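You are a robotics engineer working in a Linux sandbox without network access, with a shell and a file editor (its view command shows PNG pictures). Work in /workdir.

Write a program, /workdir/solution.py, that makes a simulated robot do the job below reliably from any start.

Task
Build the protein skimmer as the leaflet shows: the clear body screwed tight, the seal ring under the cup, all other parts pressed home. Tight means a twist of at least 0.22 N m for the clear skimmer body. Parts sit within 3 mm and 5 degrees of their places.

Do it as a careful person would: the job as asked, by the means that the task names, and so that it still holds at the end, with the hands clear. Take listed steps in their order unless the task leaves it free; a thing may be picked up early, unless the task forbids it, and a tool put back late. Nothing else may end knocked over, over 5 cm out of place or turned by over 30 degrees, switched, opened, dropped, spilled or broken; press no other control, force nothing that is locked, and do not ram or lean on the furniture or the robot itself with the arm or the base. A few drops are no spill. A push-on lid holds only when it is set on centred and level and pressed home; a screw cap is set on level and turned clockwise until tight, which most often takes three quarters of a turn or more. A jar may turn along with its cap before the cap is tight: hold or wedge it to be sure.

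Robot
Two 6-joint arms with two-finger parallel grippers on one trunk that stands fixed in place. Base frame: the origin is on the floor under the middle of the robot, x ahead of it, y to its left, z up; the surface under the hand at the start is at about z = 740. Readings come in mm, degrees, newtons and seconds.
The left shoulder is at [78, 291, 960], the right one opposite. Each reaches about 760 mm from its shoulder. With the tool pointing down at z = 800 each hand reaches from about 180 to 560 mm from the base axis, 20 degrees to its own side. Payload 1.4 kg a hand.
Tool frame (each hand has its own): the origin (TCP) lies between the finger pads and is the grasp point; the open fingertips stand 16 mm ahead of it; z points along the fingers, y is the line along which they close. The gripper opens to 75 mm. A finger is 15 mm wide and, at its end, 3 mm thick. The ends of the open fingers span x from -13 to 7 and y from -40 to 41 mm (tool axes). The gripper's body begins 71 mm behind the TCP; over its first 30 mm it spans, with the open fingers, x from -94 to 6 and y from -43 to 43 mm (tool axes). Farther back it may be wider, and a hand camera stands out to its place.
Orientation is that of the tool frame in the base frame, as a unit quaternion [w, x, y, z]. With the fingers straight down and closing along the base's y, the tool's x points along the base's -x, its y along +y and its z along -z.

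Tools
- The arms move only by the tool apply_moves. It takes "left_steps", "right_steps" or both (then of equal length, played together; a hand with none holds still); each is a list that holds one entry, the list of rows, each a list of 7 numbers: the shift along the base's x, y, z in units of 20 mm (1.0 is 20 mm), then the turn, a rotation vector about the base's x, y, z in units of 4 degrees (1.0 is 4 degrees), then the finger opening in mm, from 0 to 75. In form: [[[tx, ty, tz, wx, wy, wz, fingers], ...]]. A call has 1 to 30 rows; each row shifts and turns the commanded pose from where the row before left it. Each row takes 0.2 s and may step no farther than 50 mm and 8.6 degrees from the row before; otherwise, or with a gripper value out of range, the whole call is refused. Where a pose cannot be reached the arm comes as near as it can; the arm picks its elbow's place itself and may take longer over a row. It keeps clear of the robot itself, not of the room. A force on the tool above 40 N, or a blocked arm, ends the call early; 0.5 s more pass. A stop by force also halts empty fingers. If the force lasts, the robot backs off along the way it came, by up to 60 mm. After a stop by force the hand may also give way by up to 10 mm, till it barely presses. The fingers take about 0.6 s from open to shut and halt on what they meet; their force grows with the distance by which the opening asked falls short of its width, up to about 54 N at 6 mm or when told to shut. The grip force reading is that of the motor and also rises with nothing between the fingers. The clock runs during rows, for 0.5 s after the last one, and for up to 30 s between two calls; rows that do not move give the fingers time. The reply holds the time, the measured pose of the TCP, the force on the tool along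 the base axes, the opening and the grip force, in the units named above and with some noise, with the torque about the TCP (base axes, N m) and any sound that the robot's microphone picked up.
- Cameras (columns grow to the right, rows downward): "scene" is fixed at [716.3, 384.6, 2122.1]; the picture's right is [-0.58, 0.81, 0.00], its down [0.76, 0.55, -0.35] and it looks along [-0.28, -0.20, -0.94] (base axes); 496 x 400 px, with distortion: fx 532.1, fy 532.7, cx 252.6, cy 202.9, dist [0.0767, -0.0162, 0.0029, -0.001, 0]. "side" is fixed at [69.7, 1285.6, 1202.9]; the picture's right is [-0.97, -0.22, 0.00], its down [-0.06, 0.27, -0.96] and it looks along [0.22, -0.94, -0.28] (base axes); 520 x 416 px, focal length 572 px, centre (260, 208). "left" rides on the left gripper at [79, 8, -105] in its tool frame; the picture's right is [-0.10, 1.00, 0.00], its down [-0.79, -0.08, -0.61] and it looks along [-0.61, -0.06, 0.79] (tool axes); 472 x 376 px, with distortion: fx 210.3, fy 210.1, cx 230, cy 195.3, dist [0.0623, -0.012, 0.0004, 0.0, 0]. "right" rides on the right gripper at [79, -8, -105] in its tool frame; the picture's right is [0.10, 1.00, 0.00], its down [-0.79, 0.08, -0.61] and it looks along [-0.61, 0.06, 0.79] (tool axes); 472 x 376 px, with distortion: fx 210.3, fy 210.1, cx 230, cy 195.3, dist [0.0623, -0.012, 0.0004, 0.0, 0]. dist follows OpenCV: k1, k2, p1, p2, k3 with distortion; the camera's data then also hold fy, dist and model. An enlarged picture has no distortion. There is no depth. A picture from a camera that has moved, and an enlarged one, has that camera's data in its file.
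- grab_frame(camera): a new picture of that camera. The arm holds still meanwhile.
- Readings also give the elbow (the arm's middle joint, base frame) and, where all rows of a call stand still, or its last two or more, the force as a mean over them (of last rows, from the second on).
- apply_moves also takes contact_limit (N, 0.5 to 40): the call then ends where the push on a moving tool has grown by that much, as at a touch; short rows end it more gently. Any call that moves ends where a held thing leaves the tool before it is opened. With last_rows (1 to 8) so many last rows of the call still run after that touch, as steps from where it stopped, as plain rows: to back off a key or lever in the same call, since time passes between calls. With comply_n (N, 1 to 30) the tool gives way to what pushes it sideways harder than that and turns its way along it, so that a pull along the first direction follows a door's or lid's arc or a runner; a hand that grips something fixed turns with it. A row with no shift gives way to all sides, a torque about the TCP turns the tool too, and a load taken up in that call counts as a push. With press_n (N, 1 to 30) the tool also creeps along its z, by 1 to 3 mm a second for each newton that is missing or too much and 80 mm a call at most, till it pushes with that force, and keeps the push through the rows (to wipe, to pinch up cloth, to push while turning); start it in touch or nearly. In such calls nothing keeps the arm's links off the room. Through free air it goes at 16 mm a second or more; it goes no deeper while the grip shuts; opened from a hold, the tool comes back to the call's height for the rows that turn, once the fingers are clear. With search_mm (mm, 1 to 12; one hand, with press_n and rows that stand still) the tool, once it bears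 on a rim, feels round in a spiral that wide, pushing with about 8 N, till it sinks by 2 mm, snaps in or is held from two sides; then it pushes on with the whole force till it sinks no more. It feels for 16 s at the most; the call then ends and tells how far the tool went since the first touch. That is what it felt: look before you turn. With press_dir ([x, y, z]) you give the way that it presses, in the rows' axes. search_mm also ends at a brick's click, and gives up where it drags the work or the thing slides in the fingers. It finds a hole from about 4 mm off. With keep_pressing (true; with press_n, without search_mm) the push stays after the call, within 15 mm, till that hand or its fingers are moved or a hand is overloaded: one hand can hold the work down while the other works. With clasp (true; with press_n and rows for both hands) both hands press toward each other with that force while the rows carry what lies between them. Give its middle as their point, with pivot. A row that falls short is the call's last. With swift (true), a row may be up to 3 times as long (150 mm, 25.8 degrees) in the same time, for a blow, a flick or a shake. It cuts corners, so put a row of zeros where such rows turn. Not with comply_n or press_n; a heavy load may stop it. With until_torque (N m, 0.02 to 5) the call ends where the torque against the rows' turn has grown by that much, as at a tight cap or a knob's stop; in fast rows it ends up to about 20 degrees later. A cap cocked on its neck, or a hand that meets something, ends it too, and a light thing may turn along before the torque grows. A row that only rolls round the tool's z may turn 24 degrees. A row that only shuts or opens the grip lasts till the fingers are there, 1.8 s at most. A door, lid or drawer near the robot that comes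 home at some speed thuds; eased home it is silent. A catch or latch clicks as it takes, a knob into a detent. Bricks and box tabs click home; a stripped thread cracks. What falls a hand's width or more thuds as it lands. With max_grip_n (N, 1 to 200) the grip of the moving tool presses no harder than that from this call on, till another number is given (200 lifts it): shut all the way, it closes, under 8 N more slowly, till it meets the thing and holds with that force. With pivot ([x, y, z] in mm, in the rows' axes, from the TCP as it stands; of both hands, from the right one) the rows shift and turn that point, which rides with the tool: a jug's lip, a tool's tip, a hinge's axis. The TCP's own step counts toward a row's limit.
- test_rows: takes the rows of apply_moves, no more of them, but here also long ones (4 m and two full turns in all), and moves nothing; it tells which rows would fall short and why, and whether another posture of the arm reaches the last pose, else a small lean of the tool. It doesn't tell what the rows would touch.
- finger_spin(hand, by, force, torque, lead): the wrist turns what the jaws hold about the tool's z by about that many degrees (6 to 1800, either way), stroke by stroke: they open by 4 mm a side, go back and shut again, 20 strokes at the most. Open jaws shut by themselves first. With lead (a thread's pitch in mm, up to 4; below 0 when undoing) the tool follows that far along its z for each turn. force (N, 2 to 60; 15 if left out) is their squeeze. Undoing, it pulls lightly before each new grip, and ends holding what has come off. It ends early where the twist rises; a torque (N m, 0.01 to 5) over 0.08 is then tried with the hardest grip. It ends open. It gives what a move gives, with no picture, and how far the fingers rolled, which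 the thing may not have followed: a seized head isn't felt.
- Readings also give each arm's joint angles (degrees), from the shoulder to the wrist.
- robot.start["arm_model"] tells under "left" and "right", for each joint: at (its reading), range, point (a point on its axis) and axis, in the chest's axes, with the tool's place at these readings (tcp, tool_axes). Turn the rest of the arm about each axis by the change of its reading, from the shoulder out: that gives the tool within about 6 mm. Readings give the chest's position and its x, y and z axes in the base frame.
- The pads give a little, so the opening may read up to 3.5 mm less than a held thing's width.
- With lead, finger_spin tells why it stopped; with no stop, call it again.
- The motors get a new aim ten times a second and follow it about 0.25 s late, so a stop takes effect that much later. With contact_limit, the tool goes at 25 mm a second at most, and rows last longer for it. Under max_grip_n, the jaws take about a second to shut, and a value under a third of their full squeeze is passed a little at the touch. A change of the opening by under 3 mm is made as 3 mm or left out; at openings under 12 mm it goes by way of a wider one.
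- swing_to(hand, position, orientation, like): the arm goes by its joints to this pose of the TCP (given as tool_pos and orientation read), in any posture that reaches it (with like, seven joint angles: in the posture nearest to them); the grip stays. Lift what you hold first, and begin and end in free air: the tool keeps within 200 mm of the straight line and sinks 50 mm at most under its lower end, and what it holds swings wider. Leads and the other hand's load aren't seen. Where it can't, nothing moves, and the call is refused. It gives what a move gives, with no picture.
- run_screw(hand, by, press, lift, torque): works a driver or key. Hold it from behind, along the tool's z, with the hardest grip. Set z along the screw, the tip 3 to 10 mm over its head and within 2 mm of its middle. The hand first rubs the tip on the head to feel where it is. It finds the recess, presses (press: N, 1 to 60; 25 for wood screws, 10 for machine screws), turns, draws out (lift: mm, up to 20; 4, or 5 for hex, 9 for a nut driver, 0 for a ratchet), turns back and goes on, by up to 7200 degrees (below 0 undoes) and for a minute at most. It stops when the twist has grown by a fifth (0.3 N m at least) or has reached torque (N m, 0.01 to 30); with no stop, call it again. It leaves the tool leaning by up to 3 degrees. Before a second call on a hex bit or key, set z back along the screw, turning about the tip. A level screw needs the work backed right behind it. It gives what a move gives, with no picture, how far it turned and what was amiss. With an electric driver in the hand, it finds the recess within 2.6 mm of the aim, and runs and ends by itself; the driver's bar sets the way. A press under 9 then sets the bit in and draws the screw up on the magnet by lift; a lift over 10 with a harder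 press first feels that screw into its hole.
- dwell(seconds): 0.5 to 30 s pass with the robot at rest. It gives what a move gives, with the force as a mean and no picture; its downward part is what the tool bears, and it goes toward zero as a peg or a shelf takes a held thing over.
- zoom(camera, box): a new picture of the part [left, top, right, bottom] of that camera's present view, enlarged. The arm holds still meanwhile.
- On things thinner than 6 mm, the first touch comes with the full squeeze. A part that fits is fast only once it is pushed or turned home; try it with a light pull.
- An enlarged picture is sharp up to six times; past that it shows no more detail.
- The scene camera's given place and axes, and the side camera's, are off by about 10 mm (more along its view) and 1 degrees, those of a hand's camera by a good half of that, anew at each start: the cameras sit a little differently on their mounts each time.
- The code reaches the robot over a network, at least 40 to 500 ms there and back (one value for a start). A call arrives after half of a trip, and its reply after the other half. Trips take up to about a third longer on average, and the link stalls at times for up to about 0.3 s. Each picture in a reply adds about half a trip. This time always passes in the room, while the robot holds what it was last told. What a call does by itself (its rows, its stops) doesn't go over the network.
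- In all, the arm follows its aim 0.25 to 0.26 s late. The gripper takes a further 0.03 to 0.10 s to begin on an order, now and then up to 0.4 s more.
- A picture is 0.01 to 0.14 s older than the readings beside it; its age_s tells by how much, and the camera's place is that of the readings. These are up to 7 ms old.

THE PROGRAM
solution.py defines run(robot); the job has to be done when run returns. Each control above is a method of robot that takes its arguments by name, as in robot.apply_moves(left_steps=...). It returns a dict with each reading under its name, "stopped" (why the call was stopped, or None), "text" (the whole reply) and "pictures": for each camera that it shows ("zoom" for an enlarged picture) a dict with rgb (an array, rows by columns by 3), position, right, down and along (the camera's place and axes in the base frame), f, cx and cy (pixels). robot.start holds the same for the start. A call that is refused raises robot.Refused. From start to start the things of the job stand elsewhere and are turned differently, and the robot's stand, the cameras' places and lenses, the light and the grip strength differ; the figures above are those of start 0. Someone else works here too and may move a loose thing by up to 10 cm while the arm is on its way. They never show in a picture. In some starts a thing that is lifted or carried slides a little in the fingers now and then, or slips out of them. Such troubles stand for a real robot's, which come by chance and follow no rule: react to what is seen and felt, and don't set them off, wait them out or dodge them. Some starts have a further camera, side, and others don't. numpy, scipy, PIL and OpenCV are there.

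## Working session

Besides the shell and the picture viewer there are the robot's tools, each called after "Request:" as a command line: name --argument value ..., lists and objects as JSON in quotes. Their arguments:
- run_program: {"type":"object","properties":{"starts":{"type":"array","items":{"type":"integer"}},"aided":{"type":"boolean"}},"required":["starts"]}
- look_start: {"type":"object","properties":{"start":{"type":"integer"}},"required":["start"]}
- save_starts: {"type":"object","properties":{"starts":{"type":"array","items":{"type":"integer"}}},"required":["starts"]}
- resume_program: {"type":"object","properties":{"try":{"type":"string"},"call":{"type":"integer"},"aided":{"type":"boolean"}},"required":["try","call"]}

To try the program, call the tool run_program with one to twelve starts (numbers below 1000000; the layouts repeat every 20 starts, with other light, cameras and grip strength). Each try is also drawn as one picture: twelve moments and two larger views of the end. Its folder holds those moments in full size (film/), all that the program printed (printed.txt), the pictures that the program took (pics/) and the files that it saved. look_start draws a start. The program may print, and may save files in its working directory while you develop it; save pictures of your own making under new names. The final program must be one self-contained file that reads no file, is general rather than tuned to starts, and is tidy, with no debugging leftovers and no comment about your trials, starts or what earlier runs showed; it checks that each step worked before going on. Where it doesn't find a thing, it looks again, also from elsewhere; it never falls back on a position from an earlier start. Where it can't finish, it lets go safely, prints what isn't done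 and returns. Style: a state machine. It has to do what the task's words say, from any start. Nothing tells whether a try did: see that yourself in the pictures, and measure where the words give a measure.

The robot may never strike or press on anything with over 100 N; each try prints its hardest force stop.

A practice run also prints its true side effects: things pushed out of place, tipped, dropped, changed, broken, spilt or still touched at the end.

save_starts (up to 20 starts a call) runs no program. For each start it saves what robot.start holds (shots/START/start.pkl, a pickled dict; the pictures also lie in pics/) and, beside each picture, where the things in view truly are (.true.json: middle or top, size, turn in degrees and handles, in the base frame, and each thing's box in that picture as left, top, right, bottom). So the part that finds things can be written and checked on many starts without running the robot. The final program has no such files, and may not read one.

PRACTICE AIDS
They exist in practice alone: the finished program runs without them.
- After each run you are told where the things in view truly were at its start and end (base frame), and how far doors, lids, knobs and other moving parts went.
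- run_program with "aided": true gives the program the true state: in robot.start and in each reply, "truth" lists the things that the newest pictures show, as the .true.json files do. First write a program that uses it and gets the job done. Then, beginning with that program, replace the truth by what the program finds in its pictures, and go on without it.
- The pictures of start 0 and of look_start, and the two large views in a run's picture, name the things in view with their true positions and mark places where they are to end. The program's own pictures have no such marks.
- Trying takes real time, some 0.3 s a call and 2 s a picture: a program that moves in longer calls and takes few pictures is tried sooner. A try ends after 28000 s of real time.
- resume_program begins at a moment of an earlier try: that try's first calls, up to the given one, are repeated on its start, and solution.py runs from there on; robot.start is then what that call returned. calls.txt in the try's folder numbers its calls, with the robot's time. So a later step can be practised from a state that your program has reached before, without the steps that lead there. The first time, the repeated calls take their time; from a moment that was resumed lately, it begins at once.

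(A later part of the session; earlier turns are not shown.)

```bash
cd /workdir && cat src/g_arm.py src/h_eyes.py src/c_shapes.py
```

```text
# ------------------------------------------------------------------ moving an arm


class Trouble(Exception):
    """A step did not go as it should."""


def reported_pose(reply, side):
    return pose(reply[side + "_tool_pos"], Rotation.from_quat(np.roll(reply[side + "_orientation"], -1)).as_matrix())


class Friction:
    """Learns how far each joint stays behind its command: a bias, and a band on either side of it."""
    SCATTER = vec(0.07, 0.12, 0.15, 0.13, 0.1, 0.12) * DEG

    def __init__(self):
        self.values = np.c_[np.zeros(6), vec(0.2, 0.45, 0.65, 0.5, 0.3, 0.3) * DEG]
        self.P = np.tile(np.diag([0.6, 0.2]) ** 2, (6, 1, 1)) * DEG ** 2

    def lag(self, sense):
        return self.values[:, 0] + sense * self.values[:, 1]

    def forget(self, change):
        """Bias and band change with the posture."""
        self.P += np.diag([0.3, 0.1]) ** 2 * DEG ** 2 * min(1.0, np.abs(change).max())

    def learn(self, sense, lag):
        H = np.c_[np.ones(6), sense]
        self.P[:, 0, 0] += (0.4 * self.SCATTER) ** 2
        PH = np.einsum("jab,jb->ja", self.P, H)
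        K = PH / ((PH * H).sum(1) + self.SCATTER ** 2)[:, None]
        self.values += K * (lag - self.lag(sense))[:, None]
        self.values[:, 1] = np.maximum(self.values[:, 1], 0.1 * DEG)
        self.P -= K[:, :, None] * PH[:, None]


class Arm:
    """One arm. It is steered joint by joint, so that friction and softness can be allowed for."""
    STIFFNESS = vec(80, 80, 80, 16, 10, 10) * 1000  # N mm for a radian
    LINK_BALLS = 11  # the last of its spheres, which fill the links

    def __init__(self, robot, belief, side):
        self.robot, self.side = robot, side
        self.sign = 1 if side == "left" else -1
        self.command = reported_pose(robot.start, side)
        self.command_known = False
        self.linkage = Linkage(belief, side, joints(side, self.command))
        self.fingers = Part(belief, "fingers")
        self.fingers.put(self.T, self.linkage)
        self.friction, self.sense = Friction(), np.zeros(6)
        self.opening, self.held, self.held_width = 75.0, None, 0.0
        self.heard = ""
        self.read(robot.start)

    @property
    def T(self):
        return self.linkage.T

    @property
    def q(self):
        return self.linkage.q

    def read(self, reply):
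        q = joints(self.side, reported_pose(reply, self.side))
        self.friction.forget(q - self.q)
        self.linkage.advance(q)
        self.width = reply[self.side + "_width"]
        self.force = np.array(reply.get(self.side + "_mean force", reply[self.side + "_ft_force"]))
        self.torque = np.array(reply[self.side + "_ft_torque"])
        self.fingers.shape = finger_shape(self.width)

    def balls(self, q, opening=None, laden=True):
        """Spheres that fill the arm, and what it holds, at some joint readings: centres and radii."""
        T, points, axes = self.linkage.chain(q)
        hand = hand_balls(round(self.width if opening is None else opening))
        if self.held and laden:
            load = skin(self.held.name)
            hand = np.vstack([hand, np.c_[at(self.held.local, load[:, :3]), load[:, 3]]])
        shoulder, elbow, knuckle, wrist = (points[..., k, :] for k in (1, 2, 3, 4))
        motor = wrist + 0.2 * (knuckle - wrist)
        links = [(shoulder + s * (elbow - shoulder), 50) for s in (0.4, 0.7, 1.0)]
        links += [(elbow + s * (knuckle - elbow), 58 - 18 * s) for s in (0.2, 0.4, 0.6, 0.8, 1.0)]
        links += [(wrist, 38), (motor + 50 * axes[..., 4, :], 35), (motor + 78 * axes[..., 4, :], 35)]
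        centres = np.concatenate([at(T, hand[:, :3]), np.stack([centre for centre, _ in links], -2)], -2)
        return centres, np.r_[hand[:, 3], [radius for _, radius in links]]

    def bulk(self, q=None):
        """The arm as a thing in the way."""
        return Thing([Balls(*self.balls(self.q if q is None else q))], np.eye(4))

    def send(self, commands, stride=45.0, **options):
        """Plays commanded joint angles as rows, each at most `stride` long. Tells whether all of them ran."""
        poses, last = [], joints(self.side, self.command)
        for q in np.clip(commands, JOINT_LOW + 0.4 * DEG, JOINT_HIGH - 0.4 * DEG):
            for n in itertools.count(1):
                steps = forward(self.side, np.linspace(last, q, n + 1))
                distance, angle = gap(steps[:-1], steps[1:])
                if distance.max() < stride and angle.max() < min(8.0, 2 + stride / 5) * DEG:
                    break
            poses += list(steps[1:])
            last = q
        for first in range(0, len(poses), 30):
            rows = []
            for T in poses[first:first + 30]:
                twist = twist_between(self.command, T, self.command[:3, 3])
                rows.append([*(twist[:3] / 20).tolist(), *(twist[3:] / (4 * DEG)).tolist(), self.opening])
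                self.command = T
            if not self.follow_up(self.robot.apply_moves(**{self.side + "_steps": [rows]}, **options), options):
                return False
        return True

    def follow_up(self, reply, options):
        """Takes in the reply to a move, and raises Trouble where it ended in a way that was not asked for."""
        self.read(reply)
        self.heard += reply.get("heard", "")
        short = "out of reach" in reply["text"]
        if reply["stopped"] or short or "press_n" in options:
            self.command, self.command_known = forward(self.side, self.q + self.friction.lag(0)), False
        slack = self.held and self.width < self.held_width - 0.4 * min(self.held_width, 12)
        if slack or self.held and "left the tool" in (reply["stopped"] or ""):
            self.lose()
        if short or reply["stopped"] and not options.keys() & {"contact_limit", "until_torque", "search_mm"}:
            raise Trouble(f"the {self.side} arm was stopped: {reply['stopped'] or 'out of reach'}")
        return not reply["stopped"]

    def lose(self):
        part, self.held = self.held, None
        part.forget()
        raise Trouble(f"the {part.name} has slipped out of the fingers")

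    def pin_command(self):
        """Makes the commanded pose known again, by commanding it outright."""
        if not self.command_known:
            quaternion = np.roll(Rotation.from_matrix(self.command[:3, :3]).as_quat(), 1)
            self.follow_up(self.robot.swing_to(
                hand=self.side, position=self.command[:3, 3].tolist(), orientation=quaternion.tolist()), {})
            self.command_known = True

    def travel(self, route):
        """Goes through free air by way of some joint readings, with a short halt at each."""
        self.send([q + self.friction.lag(0) for q in route for _ in range(2)][:-1], 32.0 if self.held else 45.0)
        self.sense = np.zeros(6)
        self.pin_command()

    def grip(self, opening, **options):
        self.opening = float(opening)
        self.send([joints(self.side, self.command)] * 2, **options)

    def yield_to(self, q, force, point):
        """How far the commands must lie beyond the joints for the tool to press on a point with a force."""
        _, points, axes = self.linkage.chain(q)
        return cross(axes, point - points) @ force / self.STIFFNESS

    def trace(self, poses, force=np.zeros(3), point=np.zeros(3), stride=45.0, **options):
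        """Takes the tool through true poses, one a row, pressing on a point with a force."""
        commands, last = [], self.q
        for q, force in zip(self.linkage.solve(np.array(poses)), np.broadcast_to(force, (len(poses), 3))):
            moves = np.abs(q - last) > 0.12 * DEG
            self.sense, last = np.where(moves, np.sign(q - last), self.sense), np.where(moves, q, last)
            commands.append(q + self.friction.lag(self.sense) + self.yield_to(q, force, point))
        return self.send(commands, stride, **options)

    def glide(self, goal, step=8.0, **options):
        """Takes the tool straight to a true pose."""
        distance, angle = gap(self.T, goal)
        n = max(1, math.ceil(distance / step), math.ceil(angle / (step / 3 * DEG)))
        return self.trace([blend(self.T, goal, k / n) for k in range(1, n + 1)], **options)

    def miss(self, goal, point, onward):
        """How far the tool is off a pose at a point: across a direction, with its turn added, and along it."""
        twist = twist_between(self.T, goal, point)
        return vec(norm(cross(twist[:3], onward)) + 0.4 * norm(twist[3:]) / DEG, abs(twist[:3] @ onward))

    def settle(self, goal, point, onward, tolerance, tries=3):
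        """Eases the tool into a pose, with each joint at the edge of its friction, ready to go onward."""
        q = self.linkage.solve(goal)
        run_up = q - self.linkage.solve(shifted(goal, -4 * onward))
        self.sense = np.where(run_up < 0, -1.0, 1.0)
        run_up = self.sense * np.maximum(np.abs(run_up), 0.3 * DEG)
        for _ in range(tries):
            back, ahead = q - run_up + self.friction.lag(-self.sense), q + self.friction.lag(self.sense)
            self.send([back + s * (ahead - back) for s in (0, 0, 0.3, 0.55, 0.72, 0.85, 0.94, 1)])
            self.friction.learn(self.sense, ahead - self.q)
            if (self.miss(goal, point, onward) < tolerance).all():
                break
# ------------------------------------------------------------------ looking

SEEN, MISSING, HIDDEN = "seen", "missing", "hidden"
FINEST = 0.2  # mm to a pixel; the shapes are not known any better


class Camera(Frame):
    def __init__(self, robot, belief, name, arm=None):
        self.robot, self.name, self.arm = robot, name, arm
        self.whole = View(robot.start["pictures"][name])
        self.bend = (robot.start["pictures"][name].get("dist", [0.0]))[0]
        T = arm.T @ inv(reported_pose(robot.start, name)) @ self.whole.T if arm else self.whole.T
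        super().__init__(belief, T, arm and arm.linkage)
        self.loosen((4, 4, 8) if arm else (10, 10, 18), (0.6 if arm else 1.0) * DEG, T[:3, :3])

    def lens(self, T=None):
        """The whole view, for reckoning, from where the camera is or would be."""
        self.whole.T = self.T if T is None else T
        return self.whole

    def picture(self, pixels=None, least=1 / 6):
        """The whole picture, or the enlarged part of it that holds some pixels."""
        if pixels is None:
            return self.robot.grab_frame(camera=self.name)["pictures"][self.name]
        whole = self.whole
        out = (pixels - whole.centre) / whole.f
        pixels = whole.centre + whole.f * out * (1 + self.bend * np.minimum((out ** 2).sum(1, keepdims=True), 2))
        low, high = pixels.min(0).clip(0, whole.size), pixels.max(0).clip(0, whole.size)
        size = whole.size * np.clip(((high - low) / whole.size).max(), least, 1)
        corner = ((low + high - size) / 2).clip(0, whole.size - size)
        return self.robot.zoom(camera=self.name, box=np.r_[corner, corner + size].round().astype(int).tolist())[
            "pictures"]["zoom"]

    def view(self, points=None, margin=0.0):
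        """A new view: the whole one, or one of some points with a margin in mm around them."""
        if points is None:
            view = View(self.picture(), self.whole.table)
        else:
            around = self.T[:3, :2] @ np.array([(1, 1, -1, -1), (1, -1, 1, -1)]) * margin
            pixels = self.lens().project(points[:, None] + around.T).reshape(-1, 2)
            least = max(1 / 6, FINEST * self.whole.f / norm(points.mean(0) - self.T[:3, 3]))
            view = View(self.picture(pixels, least), self.whole.table)
        view.T = self.T
        return view


class Eyes:
    """Fits the things that are expected to the pictures, and hands the results to the filter."""

    def __init__(self, robot, belief, parts, arms):
        self.belief, self.parts, self.arms = belief, parts, arms
        self.cameras = {name: Camera(robot, belief, name, arms.get(name)) for name in robot.start["pictures"]}

    def scenery(self, eye, without=()):
        """All that may hide something from an eye."""
        things = [part for part in self.parts.values() if part.known] + [TRUNK]
        for arm in self.arms.values():
            centres, radii = arm.balls(arm.q, laden=False)
            outer = (radii > 12.6) & (norm(centres - eye) > radii + 45)
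            things += [arm.fingers, Thing([Balls(centres[outer], radii[outer])], np.eye(4))]
        return [thing for thing in things if thing not in without]

    def sight(self, view, camera, part, group=None):
        """Looks for a part where it should be in a view; or for a group of parts that shares its error."""
        view.T = camera.T
        others = self.scenery(view.origin, group or [part])
        thing = Thing(part.shape, part.T) if group is None else merged(group)
        outline = Outline(view, thing, [thing] + others)
        if len(outline) < 14:
            return HIDDEN
        pivot = outline.points().mean(0)
        H, S = part.doubt(camera, pivot)
        pixel = norm(pivot - view.origin) / view.f
        across = 0.12 + 0.25 * pixel + (3.0 if group else 0.0)
        along = across + 0.004 * norm(pivot - view.origin)
        noise = spreads((across, across, along), 0.3 * DEG, turn_onto(EZ, unit(pivot - view.origin)))
        S = S + noise @ noise.T
        basis = np.linalg.cholesky(S)

        slide = (view.project(pivot + 0.01 * basis[:3].T) - view.project(pivot)).T / 0.01
        unslide = np.linalg.pinv(slide)
        far = min(3.5 * np.linalg.norm(slide, 2), 150.0)
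        warp = np.percentile(norm(outline.slopes(pivot) @ basis @ (np.eye(6) - unslide @ slide)), 75)
        reach = int(np.clip(2 * warp + far / 12 + 1, 3, 20))
        shifts = best_shifts(view, [thing], others, far, 3) if far > 2.5 else np.zeros((1, 2))
        best = None
        for shift in shifts:
            fit = Fit(view, thing, others, basis, pivot, unslide @ shift, (reach, max(3, reach // 2), 3))
            if best is None or fit.support - fit.surprise / 200 > best.support - best.surprise / 200:
                best = fit
            if best.support > 0.7 and best.surprise < 20:
                break
        if best.support < 0.42 or best.surprise > 40:
            return MISSING if len(outline) > 30 else HIDDEN
        self.belief.learn(H, S, best.twist, best.covariance)
        return SEEN

    def look(self, name, parts, points=None, margin=15.0):
        """Takes a picture of some points, or else of some parts, and looks for the parts in it in turn."""
        camera = self.cameras[name]
        if points is None:
            points = np.vstack([at(part.T, part.corners()) for part in parts])
        view = camera.view(points, margin)
        return {part.name: self.sight(view, camera, part) for part in parts}

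    def glance(self, name, lost=False):
        """Looks for everything in a whole picture; first for all of it together if the camera's pose is `lost`."""
        camera = self.cameras[name]
        view = camera.view()
        parts = [part for part in self.parts.values() if part.known and part.name != "leaflet"]
        loose = [part for part in parts if not part.parent]
        if lost and not (loose and self.sight(view, camera, loose[0], loose) == SEEN):
            return {}
        parts.sort(key=lambda part: norm(part.middle - view.origin) / np.ptp(part.corners(), axis=0).max())
        return {part.name: self.sight(view, camera, part) for part in parts}

    def overview(self, name):
        """A view of the whole work area by a fixed camera, stitched from enlarged pictures."""
        camera = self.cameras[name]
        lens = camera.lens()
        area = np.stack(np.meshgrid(np.arange(150.0, 900, 40), np.arange(-740.0, 750, 40), [TABLE]), -1).reshape(-1, 3)
        pixels = lens.project(area)
        pixels = pixels[lens.shows(pixels)]
        across = math.ceil(norm(lens.origin - vec(450, 0, TABLE)) / lens.f / 1.2)
        size = lens.size / across
        tiles = [camera.picture(np.array([cell * size - 4, (cell + 1) * size + 4]))
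                 for cell in np.unique(pixels // size, axis=0)]
        view = View(stitched(camera.picture(), tiles))
        view.T = camera.T
        return view

    def finds_on(self, name, part, parent, place):
        """Whether a camera sees a part at a place on another."""
        if parent.known:
            part.put(parent.T @ pose(place), parent)
            part.loosen((2, 2, 1), 2 * DEG)
            part.found = True
            if self.look(name, [part])[part.name] == SEEN:
                return True
            part.forget()
        return False

    def finds_on_table(self, name, part, search):
        """Searches a camera's view for a part that rests on the table, and makes sure by a closer look."""
        camera = self.cameras[name]
        search.view.T = camera.T
        for score, T in search.find(part.name, self.scenery(camera.T[:3, 3]))[:3]:
            if score < 0.22:
                break
            part.stand(T, 60, 20 * DEG)
            part.pin(part.T, part.middle, (2, 2, 25), 2 * DEG, camera.T[:3, :3], camera)
            if self.look(name, [part])[part.name] != MISSING:
                return True
            part.forget()
        return False


def merged(things):
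    """Several things as one."""
    shape = []
    for thing in things:
        for solid in map(copy.copy, thing.shape):
            solid.place = thing.T @ solid.place
            shape.append(solid)
    return Thing(shape, np.eye(4))
# ------------------------------------------------------------------ the parts
# Each round part has its origin in the middle of the end that goes down, and z along its axis.

PUMP_X, DRAIN_X = -66.1, 68.1
RING_X, TUBE_X = -30.0, 52.0

SHAPES = {
    "base": [
        box(WHITE, (-92, -49.8, 0), (92, 49.8, 12.2), 2.2),
        Lathe(WHITE, [(0, 12.2), (39, 12.2), (39, 33.4), (33.5, 33.4), (33.5, 43.8), (32.2, 45.1), (30.2, 45.1),
                      (30.2, 33.7), (9.8, 33.7), (9.8, 48), (5, 48), (5, 60.8), (3.6, 62.2), (0, 62.2)]),
        Lathe(WHITE, [(0, 12.2), (14, 12.2), (14, 44.1), (11.7, 44.1), (10.4, 42.7), (10.4, 28), (0, 28)],
              pose((DRAIN_X, 0, 0))),
        Lathe(WHITE, [(0, 34), (10, 34), (10, 55), (0, 55)], pose((0, 0, 23)) @ spin(1, 90 * DEG), fitted=False),
        box(BLACK, (-90, -24.9, 12), (-42.2, 24.9, 50.1), 4.4),
        Lathe(GREY, [(0, 50.2), (9, 50.2), (9, 66), (5.45, 66), (4.25, 64.7), (4.25, 51), (0, 51)],
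              pose((PUMP_X, 0, 0)))],
    "holder": [
        box(WOOD, (-75, -38, 0), (75, 38, 10)),
        box(WOOD, (-63, 9, 10), (3, 14.5, 19), fitted=False),
        box(WOOD, (-63, -14.5, 10), (3, -9, 19), fitted=False),
        Lathe(WOOD, [(5.3, 10), (11.7, 10), (11.7, 28), (5.3, 28)], pose((TUBE_X, 0, 0)))],
    "leaflet": [
        Block(WHITE, [(x, y, z) for x in (-210, 210) for y, z in ((-96.3, 0), (-96.3, 2), (52, 266), (54, 265))]),
        box(WHITE, (-210, -94, 0), (210, 97.5, 2))],
    "plate": [Lathe(RED, [(5.3, 0), (27, 0), (28, 1.2), (28, 4), (9, 4), (9, 20), (5.3, 20)])],
    "body": [
        Lathe(WHITE, [(34.3, 0), (39, 0), (39, 12.7), (34.3, 12.7)]),
        Lathe(WHITE, [(19, 112), (24.5, 112), (24.5, 117), (19, 117)]),
        Lathe(CLEAR, [(0, 12.7), (37.3, 12.7), (37.3, 42), (19.1, 100), (18.3, 112), (18.3, 135), (0, 135)])],
    "ring": [Lathe(BLACK, [(22 + 2.1 * math.sin(a), 2 - 2.1 * math.cos(a))
                           for a in np.arange(22.5, 360, 45) * DEG])],
    "cup": [
        Lathe(RED, [(18.6, 0), (24.1, 0), (24.1, 14.5), (18.6, 14.5)]),
        Lathe(MILKY, [(0, 14.5), (29.5, 14.5), (29.5, 61.6), (26.45, 61.6), (26.45, 17.5), (0, 17.5)])],
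    "lid": [Lathe(RED, [(0, 0), (25.6, 0), (25.6, 6.6), (29.5, 6.6), (29.5, 9.3), (6.5, 9.3), (6.5, 26), (0, 26)])],
    "pipe": [Lathe(GREY, [(7.5, 0), (10, 0), (10, 115), (7.5, 115)])],
    "knob": [Lathe(RED, [(10.3, 0.6), (14, 0.6), (14, 25.3), (12.5, 26.8), (0, 26.8), (0, 16), (10.3, 16)])],
    "tube": [Lathe(BLUE, [(2, 0), (3.9, 0), (3.9, 100), (2, 100)])],
    "muffler": [
        Lathe(WHITE, [(4.3, 14), (4.3, 1.2), (5.5, 0), (11.5, 0), (13, 1.5), (13, 38.1), (0, 38.1), (0, 14)]),
        Lathe(BLACK, [(0, 38.1), (13, 38.1), (13, 40.6), (11.6, 42), (0, 42)])],
}

# The slants of the axis, in degrees from upright, at which a thing can rest on the table; the usual one first.
RESTS = {"base": (0,), "holder": (0,), "leaflet": (0,), "plate": (0, 140, 180), "body": (99.7, 0), "ring": (0,),
         "cup": (0, 95, 180), "lid": (0, 144, 180), "pipe": (0, 90), "knob": (0, 90, 180), "tube": (90,),
         "muffler": (90, 0, 180)}
ROUND = [name for name, shape in SHAPES.items() if all(isinstance(solid, Lathe) for solid in shape)]


def profile(name):
    return np.vstack([solid.a for solid in SHAPES[name]])


def middle(name):
    return EZ * (profile(name)[:, 1].max() / 2 if name in ROUND else 20.0)


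def resting(name, slant, yaw=0.0, spot=(0.0, 0.0)):
    """The pose of a thing that rests on the table with its middle over a spot."""
    T = spin(2, yaw) @ spin(1, slant * DEG)
    lowest = (profile(name) @ vec(-abs(T[2, 0]), T[2, 2])).min() if slant else 0.0
    return shifted(T, vec(*spot, TABLE - lowest) - at(T, middle(name)) * LEVEL)


def finger_shape(opening):
    shape = [box(FINGER, (-94, -48, -101), (6, 48, -66), fitted=False)]
    for sign in (1, -1):
        tip, knee, root, rail = ([(x, sign * (opening / 2 + y), z) for x in xs for y in ys] for z, xs, ys in (
            (16, (-5.2, 6.7), (-0.4, 2.3)), (-9, (-26.5, 6.3), (0.05, 7)),
            (-50, (-66.5, 6.5), (3.5, 23.8)), (-68, (-100, 6.5), (3.5, 24.5))))
        shape += [Block(FINGER, tip + knee, rounded=True), Block(FINGER, knee + root, rounded=True),
                  Block(FINGER, root + rail, fitted=False)]
    return shape


@functools.cache
def hand_balls(opening):
    """Spheres (x, y, z, radius) in the tool's frame that fill the fingers, the gripper and the camera."""
    balls = [(x, y, -83, 17) for x in (-88, -62, -36, -10) for y in (-30, 0, 30)]
    balls += [(-44, 0, z, 32) for z in (-115, -145, -175, -190)]
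    balls += [(x, 0, -127, 13) for x in (0, 22, 44, 66)] + [(88, 0, -122, 27)]
    for z, flare, thick in ((14.6, -6.4, 2.8), (8, -12, 4), (0, -19, 5.3), (-9, -26.5, 7), (-19, -36, 11),
                            (-32, -49, 16.5), (-47, -64, 23), (-62, -92, 25)):
        r = thick / 2
        across = np.linspace(flare + r, 6.6 - r, 2 + int((6.6 - flare - thick) / max(7.0, thick)))
        balls += [(x, sign * (opening / 2 + r), z, r) for x in across for sign in (1, -1)]
    return np.array(balls)


@functools.cache
def skin(name):
    """Small spheres strewn over the edges of a part's hull."""
    points = Thing(SHAPES[name], None).corners()
    ends = points[ConvexHull(points).simplices]
    strewn = np.vstack([ends + s * (np.roll(ends, 1, 1) - ends) for s in np.arange(0, 1, 0.1)]).reshape(-1, 3)
    strewn = strewn[np.unique(np.round(strewn / 11), axis=0, return_index=True)[1]]
    return np.c_[strewn, np.full(len(strewn), 2.0)]


TRUNK = Thing([box(BLACK, (-80, -445, 800), (165, 445, 866), fitted=False),
               box(BLACK, (-80, -50, 866), (30, 50, 1900), fitted=False)], np.eye(4))
```

```bash
cd /workdir && cat src/z_dev.py dev.sh tr.sh; cat tmp/ov.py
```

```text
# ---- development wrapper (not in the final program)
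import pickle, time, io, os, traceback
np.set_printoptions(precision=2, suppress=True, linewidth=200, legacy="1.25")
RESUME = None
STOP_AT = None
#OPTIONS
LOG = {"calls": [], "sights": [], "states": []}
COUNT = [0]
TRUTH = {}
NAMES={'skimmer base':'base','black seal ring':'ring','red bubble plate':'plate','clear skimmer body':'body','collection cup':'cup','red cup lid':'lid','grey drain pipe':'pipe','red level knob':'knob','blue air tube':'tube','white air muffler':'muffler','skimmer parts holder':'holder'}
_print = print
def print(*a, **k):
    def f(x):
        if isinstance(x, (float, np.floating)): return "%.2f" % x
        if isinstance(x, tuple): return "(" + ", ".join(str(f(y)) for y in x) + ")"
        return x
    with open("trace.txt", "a") as out: _print("[%d]" % COUNT[0], *map(f, a), file=out)
    if a and isinstance(a[0], str) and (":" in a[0] or a[0].startswith("The")): _print("[%d]" % COUNT[0], *map(f, a))

class Recorder:
    def __init__(self, robot):
        self._robot, self.start, self.Refused = robot, robot.start, robot.Refused
    def __getattr__(self, name):
        if name.startswith("_"): raise AttributeError(name)
        def call(**kw):
            reply = getattr(self._robot, name)(**kw)
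            COUNT[0] += 1
            slim = {k: v for k, v in reply.items() if k != "pictures"}
            slim["pictures"] = {c: {k: v for k, v in p.items() if k != "rgb"} for c, p in reply.get("pictures", {}).items()}
            LOG["calls"].append((COUNT[0], name, kw, slim))
            for t in reply.get("truth") or []:
                if t["name"] in NAMES: TRUTH[NAMES[t["name"]]] = t
            if name not in ("zoom", "grab_frame"):
                side = kw.get("hand") or ("left" if "left_steps" in kw else "right")
                rows = kw.get(side + "_steps", [[]])[0]
                extra = {k: v for k, v in reply.items() if "sound" in k or "heard" in k}
                print("   ~", name[:5], side[0], len(rows), "t%.0f" % reply["time_s"], np.array(reply[side + "_tool_pos"]), "F", np.array(reply[side + "_ft_force"]),
                      "M", np.array(reply[side + "_ft_torque"]), "w", reply[side + "_width"], reply[side + "_grasp_force"], (reply["stopped"] or "")[:70], extra or "", [l for l in reply["text"].split("\n") if "out of reach" in l or "felt" in l] or "")
            return reply
        return call

class _P(pickle.Pickler):
    def persistent_id(self, o):
        if isinstance(o, type) and globals().get(o.__name__) is o and o.__module__ == Assembly.__module__: return ("class", o.__name__)
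        if isinstance(o, Recorder): return ("robot", 0)
        if isinstance(o, np.ndarray) and o.ndim == 3 and o.size > 100000: return ("none", 0)
        if isinstance(o, list):
            for n, s in SHAPES.items():
                if o is s: return ("shape", n)
def _load(data, robot):
    class U(pickle.Unpickler):
        def persistent_load(self, i):
            return {"class": lambda: globals()[i[1]], "robot": lambda: robot, "none": lambda: None, "shape": lambda: SHAPES[i[1]]}[i[0]]()
    return U(io.BytesIO(data)).load()

_fits = []
_Fit_init = Fit.__init__
def _fit(self, *a, **k):
    _Fit_init(self, *a, **k); _fits.append(self)
Fit.__init__ = _fit
_sight = Eyes.sight
def _logged_sight(self, view, camera, part, *a, **k):
    del _fits[:]
    C, T0 = camera.T.copy(), part.T.copy()
    world = [(p.name, p.T.copy(), 0) for p in self.parts.values() if p.known and p is not part] + [("fingers", m.fingers.T.copy(), m.width) for m in self.arms.values() if m.fingers is not part]
    result = _sight(self, view, camera, part, *a, **k)
    best = max(_fits, key=lambda f: f.support - f.surprise / 200) if _fits else None
    group = bool(a and a[0] or k.get("group"))
    if best is not None:
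        LOG["sights"].append(dict(call=COUNT[0], world=world, cam=camera.name, part=part.name, group=group, result=result, C=C, T0=T0, T=best.T, width=self.arms[camera.name].width if camera.name in self.arms else 0,
                                  support=best.support, surprise=best.surprise, count=best.count))
        _seen.append("%s%s%s %.2f/%.0f/%d/%.1f" % ("*" if group else "", part.name, "" if result == SEEN else "!" + result, best.support, best.surprise, best.count, norm(best.twist[:3])))
    else: _seen.append(part.name + "-")
    return result
_seen = []
Eyes.sight = _logged_sight
def _wrap_look(name):
    inner = getattr(Eyes, name)
    def outer(self, cam, *a, **k):
        del _seen[:]
        r = inner(self, cam, *a, **k)
        print("   o", name, cam, "; ".join(_seen))
        return r
    setattr(Eyes, name, outer)
for _n in ("look", "glance"): _wrap_look(_n)

JOB = [None]
_follow = Arm.follow_up
def _follow_up(self, reply, options):
    try: return _follow(self, reply, options)
    finally:
        job = JOB[0]
        if job and job.part and job.part.name in SEATS and self is job.arm and job.misfit()[0] < 8 and job.misfit()[1] < 30: print("        misfit", job.misfit())
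Arm.follow_up = _follow_up
class _Stop(BaseException): pass
def _wrap_state(name):
    inner = getattr(Assembly, name)
    @functools.wraps(inner)
    def outer(self, *a):
        JOB[0] = self
        buf = io.BytesIO(); _P(buf).dump(self)
        part = self.part.name if self.part else ""
        LOG["states"].append((COUNT[0], name, part, buf.getvalue()))
        if TRUTH and part in TRUTH and name not in ("reach", "close_in"):
            t, b = TRUTH[part], TRUTH.get("base", {})
            print("   truth", t["centre"], t["tilt"], t["yaw"], t["foot_top_z"], "base", b.get("centre"), b.get("yaw"), b.get("tilt"))
        print("==", name, part, self.arm.side if self.arm else "", "wall %.0f cpu %.0f" % (time.time() - T0[0], time.process_time()), self.misfit() if part in SEATS else "")
        if STOP_AT and STOP_AT(self, name, part): raise _Stop
        return inner(self, *a)
    setattr(Assembly, name, outer)
for _n in "survey calibrate choose reach close_in grasp set_down line_up press screw set_on regrip tighten slip_on release recover finish give_up put_by explore feel".split():
    if hasattr(Assembly, _n): _wrap_state(_n)
T0 = [time.time()]

def run(robot):
    robot = Recorder(robot)
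    try:
        if RESUME:
            log = pickle.load(open("/workdir/runs/%s/log.pkl" % RESUME[0], "rb"))
            call, state, _, data = [s for s in log["states"] if s[0] == RESUME[1] and (len(RESUME) < 3 or s[1] == RESUME[2])][0]
            COUNT[0] = call
            job = _load(data, robot)
            job.run(getattr(job, state))
        else:
            Assembly(robot).run()
    except _Stop:
        pass
    except Exception:
        _print(traceback.format_exc())
    finally:
        pickle.dump(LOG, open("log.pkl", "wb"))
        _print("wall %.0f cpu %.0f calls %d" % (time.time() - T0[0], time.process_time(), COUNT[0]))
#!/bin/bash
# usage: dev.sh 'python option lines' -> solution.py with the development wrapper
cd /workdir; python3 - "$1" <<'P'
import sys
open('tmp/z.py','w').write(open('src/z_dev.py').read().replace('#OPTIONS',sys.argv[1]))
P
./build.sh src/[a-y]_*.py tmp/z.py
#!/bin/bash
# tr.sh run from to [grep -v pattern]
awk -v a=$2 -v b=$3 '{n=substr($1,2)+0} n>=a&&n<=b' runs/$1/trace.txt | grep -v -E "${4:-zzzz}" | sed -E 's/ +/ /g; s/\[ /[/g; s/ \]/]/g; s/ wall [0-9]+ cpu [0-9]+//; s/ ~ apply//; s/ o look/ o/; s/ o glance/ g/; s/\.00\b//g; s/ t[0-9]+ / /; s/[a-z]+-(; |$)//g; s/\.([],]| )/\1/g; s/\.0([],])/\1/g' | awk '/^\[[0-9]+\] misfit/{printf " m%s", substr($0,index($0,"misfit")+6); next} {printf "%s%s", (NR>1?"\n":""), substr($0,1,200)} END{print ""}'
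exec(open('/workdir/exp/dev.py').read())
os.path.exists("/workdir/tmp/a.png") and os.remove("/workdir/tmp/a.png")
ims=[]; sc=float(os.environ.get('SC',1.5))
for a in sys.argv[1:]:
    if 'start' in a: run=a; log=run_log(run); continue
    ims.append(overlay(run,log,int(a.rstrip('r')),sc,a.endswith('r')))
sheet(ims,int(os.environ.get('COLS',2 if len(ims)<=4 else 3)))
```

```bash
cd /workdir && ./tr.sh 027_start12 160 300 'calibrate' | cut -c1-190
```

```text
[160] o scene body!missing 0.02/2/253/3.9
[161] o scene muffler 0.92/0/115/0.3
[162] o scene lid 1/0/128/1.2
[163] o scene knob 0.93/0/96/1.9
[164] o scene cup 0.87/0/204/1.2
[165] o scene pipe 0.94/0/122/2.5
[176] o scene body!missing 0.35/2/183/4.3
[177] o scene body 0.80/0/244/2.4
[177] truth [425, -356, 808] 0 130 [740, 875] base [449, 105, 773] 80 0
[177] == explore body right [462.5 -34.6 0.1]
[177] truth [425, -356, 808] 0 130 [740, 875] base [449, 105, 773] 80 0
[177] == choose body right [462.5 -34.6 0.1]
[177] == reach body right [462.5 -34.6 0.1]
[178] r 11 [424.5 -356.6 961.2] F [-7.2 1.4 -3.1] M [0.03 -0.01 0.04] w 55.10 0 
[179] g right body 0.97/0/50/1.5; holder 0.74/0/66/0.5; tube 0.80/0/42/0.1; cup 0.85/0/54/0.7; lid 1/0/42/0.3; muffler 0.74/0/48/0.5; 
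[180] o right body 0.79/1/220/0.7
[181] r 1 [425.7 -356.2 922.7] F [1.9 -0.3 1.4] M [0.05 0.02 0.05] w 55.10 0 
[182] o right body 0.76/2/207/1.3
[183] r 8 [424.4 -356.4 900.9] F [0.2 0.1 0.8] M [0.03 0.03 -0.04] w 55.10 0 
[184] o right body 0.78/2/204/1.2
[185] r 8 [425.1 -356.5 878.6] F [0.1 -0.2 1.5] M [0.02 0.02 -0.03] w 55.10 0 
[185] == close_in body right [462.34 -34.59 0.12]
[186] r 8 [424.6 -356.5 874.9] F [1.2 -0.4 2.1] M [0.05 0.05 0.04] w 55.10 0.20 
[187] o right body 0.78/0/192/0.4
[187] truth [425, -356, 808] 0 130 [740, 875] base [449, 105, 773] 80 0
[187] == grasp body right [462.34 -34.58 0.13]
[188] r 2 [424.4 -356.7 874.6] F [-1.2 1 3.2] M [-0.03 0.04 -0.01] w 36.70 50.50 
[189] r 8 [424.8 -357 911] F [0.2 0.4 -3] M [0 -0.06 -0.02] w 36.70 51.20 
[190] o right fingers 0.95/1/90/0.8; body 0.84/0/76/0.5
[190] truth [425, -357, 843] 1 130 [774, 911] base [449, 105, 773] 80 0
[190] == set_down body right [463.47 1.76 0.66]
[191] r 21 [301.7 1.7 913.7] F [1.9 2.8 0.8] M [-0.06 0.02 0.01] w 36.70 50.90 
[192] o right fingers 0.88/1/88/0.5; body 0.84/0/73/0.1
[193] g right body 0.80/0/69/0.1; base 0.84/1/128/4.0; holder 0.98/0/97/0.9; tube 0.84/0/46/0.3; ring 0.82/0/93/0.2; 
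[194] r 8 [303.8 -0.1 883.8] F [-0.5 0.6 0.9] M [-0.02 0.01 0] w 36.70 51.20 
[195] r 8 [305 0.1 884.6] F [1 0 0.3] M [-0.02 0.05 0.02] w 36.70 50.90 
[196] r 6 [305 -0.1 878.1] F [2.2 1.4 1.7] M [0.05 -0.01 0] w 36.70 51.20 
[197] r 2 [304.9 -0.3 878.4] F [0 0.7 0.6] M [0.03 0.03 -0.04] w 54.70 0.10 
[198] r 8 [305.3 -0.9 924.1] F [1.1 1.5 -1.8] M [0.01 -0.03 -0.03] w 54.70 0 
[199] o right body 0.84/3/221/1.7
[199] truth [306, -1, 808] 0 -166 [740, 875] base [449, 105, 773] 80 0
[199] == choose body right [177.33 -34.23 0.23]
[199] == reach body left [177.33 -34.23 0.23]
[200] r 20 [150.8 -522 1021.9] F [1.1 -0.5 1.2] M [0.02 0.06 -0.08] w 54.70 0 
[201] l 20 [309.5 -8.5 963.8] F [-4 5.4 -1.8] M [-0.02 0.06 -0.04] w 55.10 0.10 
[202] g left base 0.73/1/225/2.3; body 0.98/0/52/0.3; holder 0.86/0/87/0.8; tube 0.93/0/34/0.5; plate 0.70/0/58/0.2; ring 0.69/0/59/0.3; lid 0.96/0/39/0.2; cup 0.62/0/33/0.2; 
[203] o left body 0.84/0/214/0.4
[204] l 1 [310.8 -12.5 923.5] F [3.1 -3.3 1.4] M [0.02 0.06 -0.02] w 55.10 0 
[205] o left body 0.82/1/198/1.1
[206] l 8 [311.1 -13.5 906.6] F [0.3 0.3 1] M [0.02 0.02 -0.02] w 55.10 0.20 
[207] l 8 [306 -5.7 902.8] F [-1.4 1 1.4] M [0.05 0.01 -0.02] w 55.10 0.20 
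[208] o left body 0.80/3/197/1.7
[209] l 8 [305.3 -6.9 880.8] F [0.8 1.8 0.8] M [0.02 -0.05 0.02] w 55.10 0 
[209] == close_in body left [177.46 -34.18 0.18]
[210] l 8 [305.2 -6.7 876.6] F [-0.2 1.2 0.6] M [0.02 -0.01 0] w 55.10 0 
[211] o left body 0.83/0/187/0.2
[211] truth [306, -1, 808] 0 -166 [740, 875] base [449, 105, 773] 80 0
[211] == grasp body left [177.47 -34.18 0.18]
[212] l 2 [305.2 -6.7 876.5] F [-0.3 0.4 0.5] M [0.03 -0.02 0] w 37.10 51 
[213] l 8 [303.2 -3.5 909.5] F [0.7 0.3 -2.1] M [-0.01 -0.04 -0.01] w 37.10 51 
[214] o left fingers 0.93/0/98/0.2; body 0.86/0/78/0.5
[214] truth [303, 2, 840] 1 -166 [771, 908] base [449, 105, 773] 80 0
[214] == line_up body left [178.61 -1.04 1.38]
[215] l 23 [447.8 104.3 959.9] F [-3.6 2.2 -1.4] M [-0.01 -0.02 0] w 37.10 51.20 
[216] o left fingers 0.98/0/102/0.3; body 0.68/0/74/0.0
[217] o left base 0.94/0/281/1.4
[218] r 22 [247.1 52.6 942.8] F [-0.7 4.3 0.8] M [-0.05 0 -0.04] w 74.80 0.10 
[219] g right base 0.73/1/197/3.4; holder 0.84/0/82/1.2; body 0.90/0/52/0.8; tube 0.92/0/38/0.3; pipe 1/0/37/1.0; plate 0.51/0/50/0.3; ring 0.83/0/76/0.1; muffler 0.83/1/44/1.5; knob 0.99/0/
[220] o left base 0.96/0/226/0.1; body 0.86/0/121/0.2
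[221] o right base 0.64/0/366/0.2; body 0.94/0/109/0.4
[222] l 8 [448.3 102.8 942.1] F [4.2 -0.8 0.3] M [0.05 0.02 -0.03] w 37.10 50.70 
[223] l 8 [446.7 101.5 944.7] F [1 0.3 -1.8] M [0 0.01 -0.02] w 37.10 51.10 
[224] o left base 0.91/1/189/1.7; body 0.76/0/185/0.4
[225] o right base 0.88/2/634/1.1; body 0.86/0/184/0.4
[226] l 8 [447 100 946.4] F [5.6 -2.6 -0.4] M [0.08 0.01 0.01] w 37.10 50.70 
[227] o left base 0.94/1/182/1.0; body 0.71/0/204/0.3
[228] o right base 0.87/1/636/0.6; body 0.87/0/184/0.5
[229] l 8 [446.4 99.8 919.7] F [-6.7 2.9 -2.4] M [0.01 -0.06 0] w 37.10 50.60  m [3.32 10.1 0.83]
[230] l 8 [449.5 99.7 926.1] F [3.1 -1.3 0.3] M [0.05 0.01 0] w 37.10 50.50  m [2.16 16.43 0.26]
[231] l 8 [447.2 99.8 923.6] F [2 -0.2 -0.1] M [0.06 -0.01 -0.04] w 37.10 51.20  m [1.32 13.97 0.25]
[232] o left base 0.97/0/212/0.8; body 0.79/0/201/0.0
[233] o right base 0.86/0/446/0.3; body 0.78/0/158/0.6
[234] l 8 [447.9 100.1 925.5] F [0.6 0.1 0.8] M [0.07 0.01 -0.02] w 37.10 50.90  m [1.02 16.06 0.27]
[235] l 8 [447.5 99.4 924.4] F [1.7 -0.5 0] M [0.01 -0.02 -0.02] w 37.10 50.70  m [1.3 14.97 0.22]
[236] l 8 [446.9 100.6 926.4] F [2.1 0.1 0.7] M [0.06 0.05 -0.02] w 37.10 51  m [0.9 16.99 0.12]
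[237] o left base 0.80/1/209/0.8; body 0.81/0/205/0.2
[238] o right base 0.87/0/536/0.4; body 0.74/6/167/1.0
[238] truth [449, 106, 858] 0 -32 [790, 926] base [449, 105, 773] 80 0
[238] == set_on body left [0.83 17.04 0.14]
[239] l 9 [447.8 100.8 916.8] F [1 -0.6 0.7] M [0.08 0.1 0.01] w 37.10 49.80  m [0.89 7.44 0.22]
[240] o left base 0.97/0/231/0.3; body 0.74/1/205/0.2
[241] o right base 0.83/0/441/0.1; body 0.83/2/130/0.6
[242] r 22 [148.9 -518.2 1020] F [0.2 0 -0.8] M [-0.04 0.06 -0.07] w 74.80 0.10 
[242] truth [449, 105, 849] 0 -32 [781, 917] base [449, 105, 773] 80 0
[242] == screw body left [0.72 7.8 0.28]
[243] l 4 [446.2 102.1 912.7] F [-0.6 1.5 6.6] M [-0.12 -0.01 -0.02] w 37.10 50.70  m [3.95 3.77 0.8]
[244] l 12 [448.1 101.9 914.3] F [3.2 -2 3.2] M [0.11 -0.32 -0.04] w 37.10 51.10 stopped in row 3 (left hand): the torque grew by the amount asked; the  m [2.06 5.36 0.29]
[245] ~ swing l 0 [447.8 101.9 914.5] F [0.8 -0.7 -1.7] M [0.05 -0.24 0.04] w 37.10 50.70  m [2.03 5.56 0.29]
[245] truth [449, 105, 846] 0 -33 [779, 914] base [449, 105, 773] 80 0
[245] == tighten body left [2.03 5.56 0.29]
[246] l 7 [445.8 101.3 911.6] F [-0.8 0.3 14.2] M [0.11 0.09 -0.07] w 37.10 51.40  m [3.54 2.68 0.8]
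[247] l 1 [446.8 102.6 911] F [-5.1 2 14.8] M [-0.22 -0.55 0.1] w 37.10 50.40  m [4.19 2.14 0.85]
[248] l 1 [447 103 910.9] F [-3.9 1.8 15.7] M [0.21 -0.19 0] w 37.10 50.70  m [4.4 2.07 0.84]
[249] l 1 [447.3 103.1 911] F [-0.3 1.9 18.2] M [-0.12 -0.42 0.06] w 37.10 50.90  m [4.21 2.18 0.75]
[250] l 1 [447.3 103 911.1] F [-2.3 1.7 16] M [-0.25 -0.56 0.05] w 37.10 50.70  m [4.63 2.33 1.03]
[251] l 1 [446.8 102.7 911.3] F [-1.7 -0.4 14.1] M [0.11 0.22 0.01] w 37.10 51  m [3.91 2.52 0.77]
[252] l 7 [447.6 102.1 914.2] F [-3.9 0.7 -4.4] M [0.18 0.09 0.05] w 37.10 51.10  m [1.61 5.39 0.15]
[252] truth [449, 105, 846] 0 -42 [779, 914] base [449, 105, 773] 80 0
[252] == screw body left [1.61 5.39 0.15]
[253] l 4 [446.4 101.2 912.4] F [-3.5 2 7.4] M [-0.19 -0.38 -0.05] w 37.10 51  m [2.69 3.61 0.69]
[254] l 10 [446.6 101.9 911.9] F [-5.7 2.3 6.5] M [0.17 -0.25 0.11] w 37.10 51  m [1.97 3.35 0.39]
[255] l 4 [447.7 100.9 913.8] F [-1.1 0.4 -0.1] M [0.08 -0.21 0.06] w 37.10 50.90  m [0.4 5.24 0.05]
[255] truth [449, 105, 846] 0 -69 [778, 914] base [449, 105, 773] 80 0
[255] == regrip body left [0.4 5.24 0.05]
[256] l 2 [447.3 100 913.8] F [-1.8 1.1 -0.8] M [0.1 0.02 0.01] w 55.10 0  m [0.4 5.24 0.05]
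[257] l 7 [451.1 99.4 921.5] F [5.1 -1.1 0.9] M [0.01 0.07 -0.01] w 55.10 0  m [0 5.24 0]
[258] o left base 0.95/0/207/1.2; body 0.88/0/110/0.8
[259] l 8 [448.9 96.9 920.5] F [0.9 -0.2 1] M [0 0.04 -0.02] w 55.10 0.10  m [0 4.41 0.02]
[260] l 8 [448.1 99 914.9] F [0.6 1.4 0.6] M [0.08 0.02 -0.04] w 55.10 0.10  m [0 4.41 0.02]
[261] l 8 [446.7 100.1 913.6] F [-0.9 0 0.8] M [0.01 0 -0.04] w 55.10 0  m [0 4.41 0.02]
[262] l 2 [447.3 99.6 912.9] F [1.2 -0.4 2.5] M [0.02 -0.26 0.06] w 36.40 51.50  m [0 4.41 0.02]
[262] truth [449, 105, 846] 0 -69 [778, 913] base [449, 105, 773] 80 0
[262] == screw body left [0.11 4.41 0.02]
[263] l 4 [446.4 100.3 911] F [2.9 -0.4 12.9] M [0.06 0.04 -0.01] w 36.40 51.10  m [1.75 2.54 0.26]
[264] l 17 [448.1 101.3 912.9] F [3.8 -2.2 2.9] M [0.2 -0.31 -0.08] w 36.40 51.20 stopped in row 7 (left hand): the torque grew by the amount asked; the  m [1.59 4.64 0.21]
[265] ~ swing l 0 [447.8 101.6 912.8] F [-1.2 -0.5 -0.1] M [0.09 -0.29 0.01] w 36.40 51.30  m [1.81 4.55 0.21]
[265] truth [449, 105, 846] 0 -81 [778, 913] base [449, 105, 773] 80 0
[265] == tighten body left [1.81 4.55 0.21]
[266] l 7 [446.2 101.3 910.1] F [3.3 -0.4 16.6] M [0.28 0.53 -0.06] w 36.40 51  m [2.89 1.86 0.52]
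[267] l 1 [445.4 101.2 909.5] F [-4.3 3.3 15.1] M [-0.41 -0.59 0.08] w 36.40 50.50  m [4.07 1.32 0.86]
[268] l 1 [446.3 101.2 909.4] F [-3.1 0.3 16.4] M [-0.09 -0.03 0.1] w 36.40 50.50  m [2.59 1.21 0.51]
[269] l 1 [445.8 101.3 909.3] F [-1.8 1.3 16.9] M [-0.09 -0.04 0.07] w 36.40 51.60  m [3.44 1.16 0.73]
[270] l 1 [445.7 101.3 909.2] F [-1.4 1.3 15.4] M [-0.09 0.16 0.02] w 36.40 50.30  m [3.41 1.08 0.72]
[271] l 1 [445.9 101.5 909.2] F [-3 2.4 15.6] M [-0.27 -0.14 0.1] w 36.40 50.80  m [3.33 1.1 0.71]
[272] l 7 [446 100.5 912.7] F [0.4 0 1.3] M [0.35 0.23 0] w 36.40 50.40  m [0.3 4.54 0.37]
[272] truth [448, 105, 846] 0 -91 [778, 914] base [449, 105, 773] 80 0
[272] == screw body left [0.3 4.54 0.37]
[273] l 4 [446.5 101.3 910.7] F [-1.7 1.5 8.2] M [-0.27 -0.46 0.04] w 36.40 50.90  m [2.3 2.6 0.48]
[274] l 9 [447.4 101.1 912.4] F [4.1 -0.5 2.4] M [-0.06 -0.28 -0.1] w 36.40 50.70 stopped in row 7 (left hand): the torque grew by the amount asked; the  m [0.52 4.41 0.13]
[275] ~ swing l 0 [447.2 101.8 912.3] F [-2.9 0.7 -1.3] M [-0.05 -0.24 0.01] w 36.40 51.40  m [1.42 4.32 0.21]
[275] truth [449, 105, 846] 0 -103 [778, 913] base [449, 105, 773] 80 0
[275] == tighten body left [1.42 4.32 0.21]
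[276] l 7 [446.7 102.3 909.7] F [4.5 -0.3 17.2] M [0.35 0.61 -0.11] w 36.40 51  m [2.37 1.73 0.3]
[277] l 1 [446.3 101.5 909] F [-4.5 1.1 15.4] M [-0.28 -0.62 0.08] w 36.40 50.90  m [2.56 1.06 0.67]
[278] l 1 [446.2 101.7 909.5] F [-0.9 0 14.4] M [0.13 0.26 0.01] w 36.40 51.10  m [2.43 1.56 0.53]
[279] l 1 [446.4 102 909] F [-1.6 0.1 15.6] M [0.42 0.39 0.09] w 36.40 51  m [2.49 1.08 0.52]
[280] l 1 [446.7 102.1 908.9] F [-3.5 0.8 16.4] M [0.08 -0.35 0.07] w 36.40 51.10  m [2.35 1 0.51]
[281] l 1 [446.8 102 908.8] F [-3.5 1.1 16.2] M [0 -0.41 0.08] w 36.40 50.70  m [2.39 0.92 0.65]
[282] l 7 [446.2 101 912.2] F [-1.3 0 1] M [0.24 0.21 0.03] w 36.40 50.50  m [0.75 4.28 0.2]
[282] truth [449, 105, 846] 0 -113 [778, 913] base [449, 105, 773] 80 0
[282] == regrip body left [0.75 4.28 0.2]
[283] l 2 [446.8 100.4 911.8] F [2.8 -0.4 0.3] M [-0.01 0 0] w 55.40 0  m [0.75 4.28 0.2]
[284] l 8 [447.5 100.3 917.6] F [-2.8 0.3 -1.5] M [0.05 -0.05 0] w 55.40 0  m [0 4.28 0]
[285] o left base 0.95/0/205/0.5; body 0.90/0/113/0.3
[286] l 8 [448.5 100.8 915.2] F [2.6 -0.7 1.5] M [0.03 -0.01 -0.01] w 55.40 0.10  m [0.01 3.92 0.01]
[287] l 2 [447.5 100 914.5] F [-2.7 2.4 0.4] M [-0.03 -0.2 0] w 37.10 51.20  m [0.01 3.92 0.01]
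[287] truth [449, 105, 845] 0 -113 [778, 913] base [449, 105, 773] 80 0
[287] == screw body left [0.47 3.92 0.19]
[288] l 4 [446.1 101.2 913.3] F [-1.5 1.2 8.1] M [0.19 0.37 -0.12] w 37.10 51.30  m [2.71 2.75 0.36]
[289] l 15 [448 102.2 914] F [4.5 -3.3 2.9] M [0.05 -0.1 -0.07] w 37.10 51 stopped in row 14 (left hand): the torque grew by the amount asked; th  m [0.97 3.87 0.24]
[290] ~ swing l 0 [447.6 102.3 914] F [1.1 -0.9 0.7] M [0.16 0.24 -0.04] w 37.10 50.90  m [1.05 3.86 0.17]
[290] truth [449, 105, 845] 0 -145 [778, 913] base [449, 105, 773] 80 0
[290] == tighten body left [1.05 3.86 0.17]
[291] l 7 [446.5 102.4 910.9] F [-3.1 2 15.1] M [-0.45 -0.46 0.09] w 37.10 50.90  m [2.76 0.79 0.55]
[292] l 1 [446.4 102.1 910.8] F [-3.2 1.4 16] M [0.05 -0.29 0.12] w 37.10 50.70  m [2.52 0.7 0.54]
[293] l 1 [446.4 102.2 910.8] F [-1.3 0.7 17.4] M [0.15 -0.03 0.04] w 37.10 50.90  m [2.53 0.72 0.53]
[294] l 1 [446.4 102.3 910.8] F [-3.5 0.3 16.3] M [0.03 -0.14 0.06] w 37.10 50.90  m [2.53 0.73 0.52]
[295] l 1 [446.6 102.5 910.8] F [-2.2 0.2 15.4] M [0.17 -0.17 0.1] w 37.10 51.10  m [2.49 0.75 0.51]
[296] l 1 [446.5 102.3 910.8] F [0.4 1 17.3] M [0.31 0.44 0.05] w 37.10 50.50  m [2.09 0.76 0.41]
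[297] l 7 [446.5 101.5 914.6] F [8.4 -2.9 1.9] M [0.49 0.23 0.02] w 37.10 50.90  m [0.93 4.53 0.55]
[297] truth [448, 105, 845] 0 -153 [778, 913] base [449, 105, 773] 80 0
[297] == regrip body left [0.93 4.53 0.55]
[298] l 2 [446.2 101.2 914.3] F [0.3 0.5 0.6] M [-0.01 0.03 0.03] w 54.70 0.20  m [0.93 4.53 0.55]
[299] l 7 [448.7 102.4 916.3] F [5.7 -0.8 0.9] M [0.01 0.02 -0.06] w 54.70 0  m [0 4.52 0]
[300] o left base 0.94/0/205/0.6; body 0.87/0/108/1.0
```

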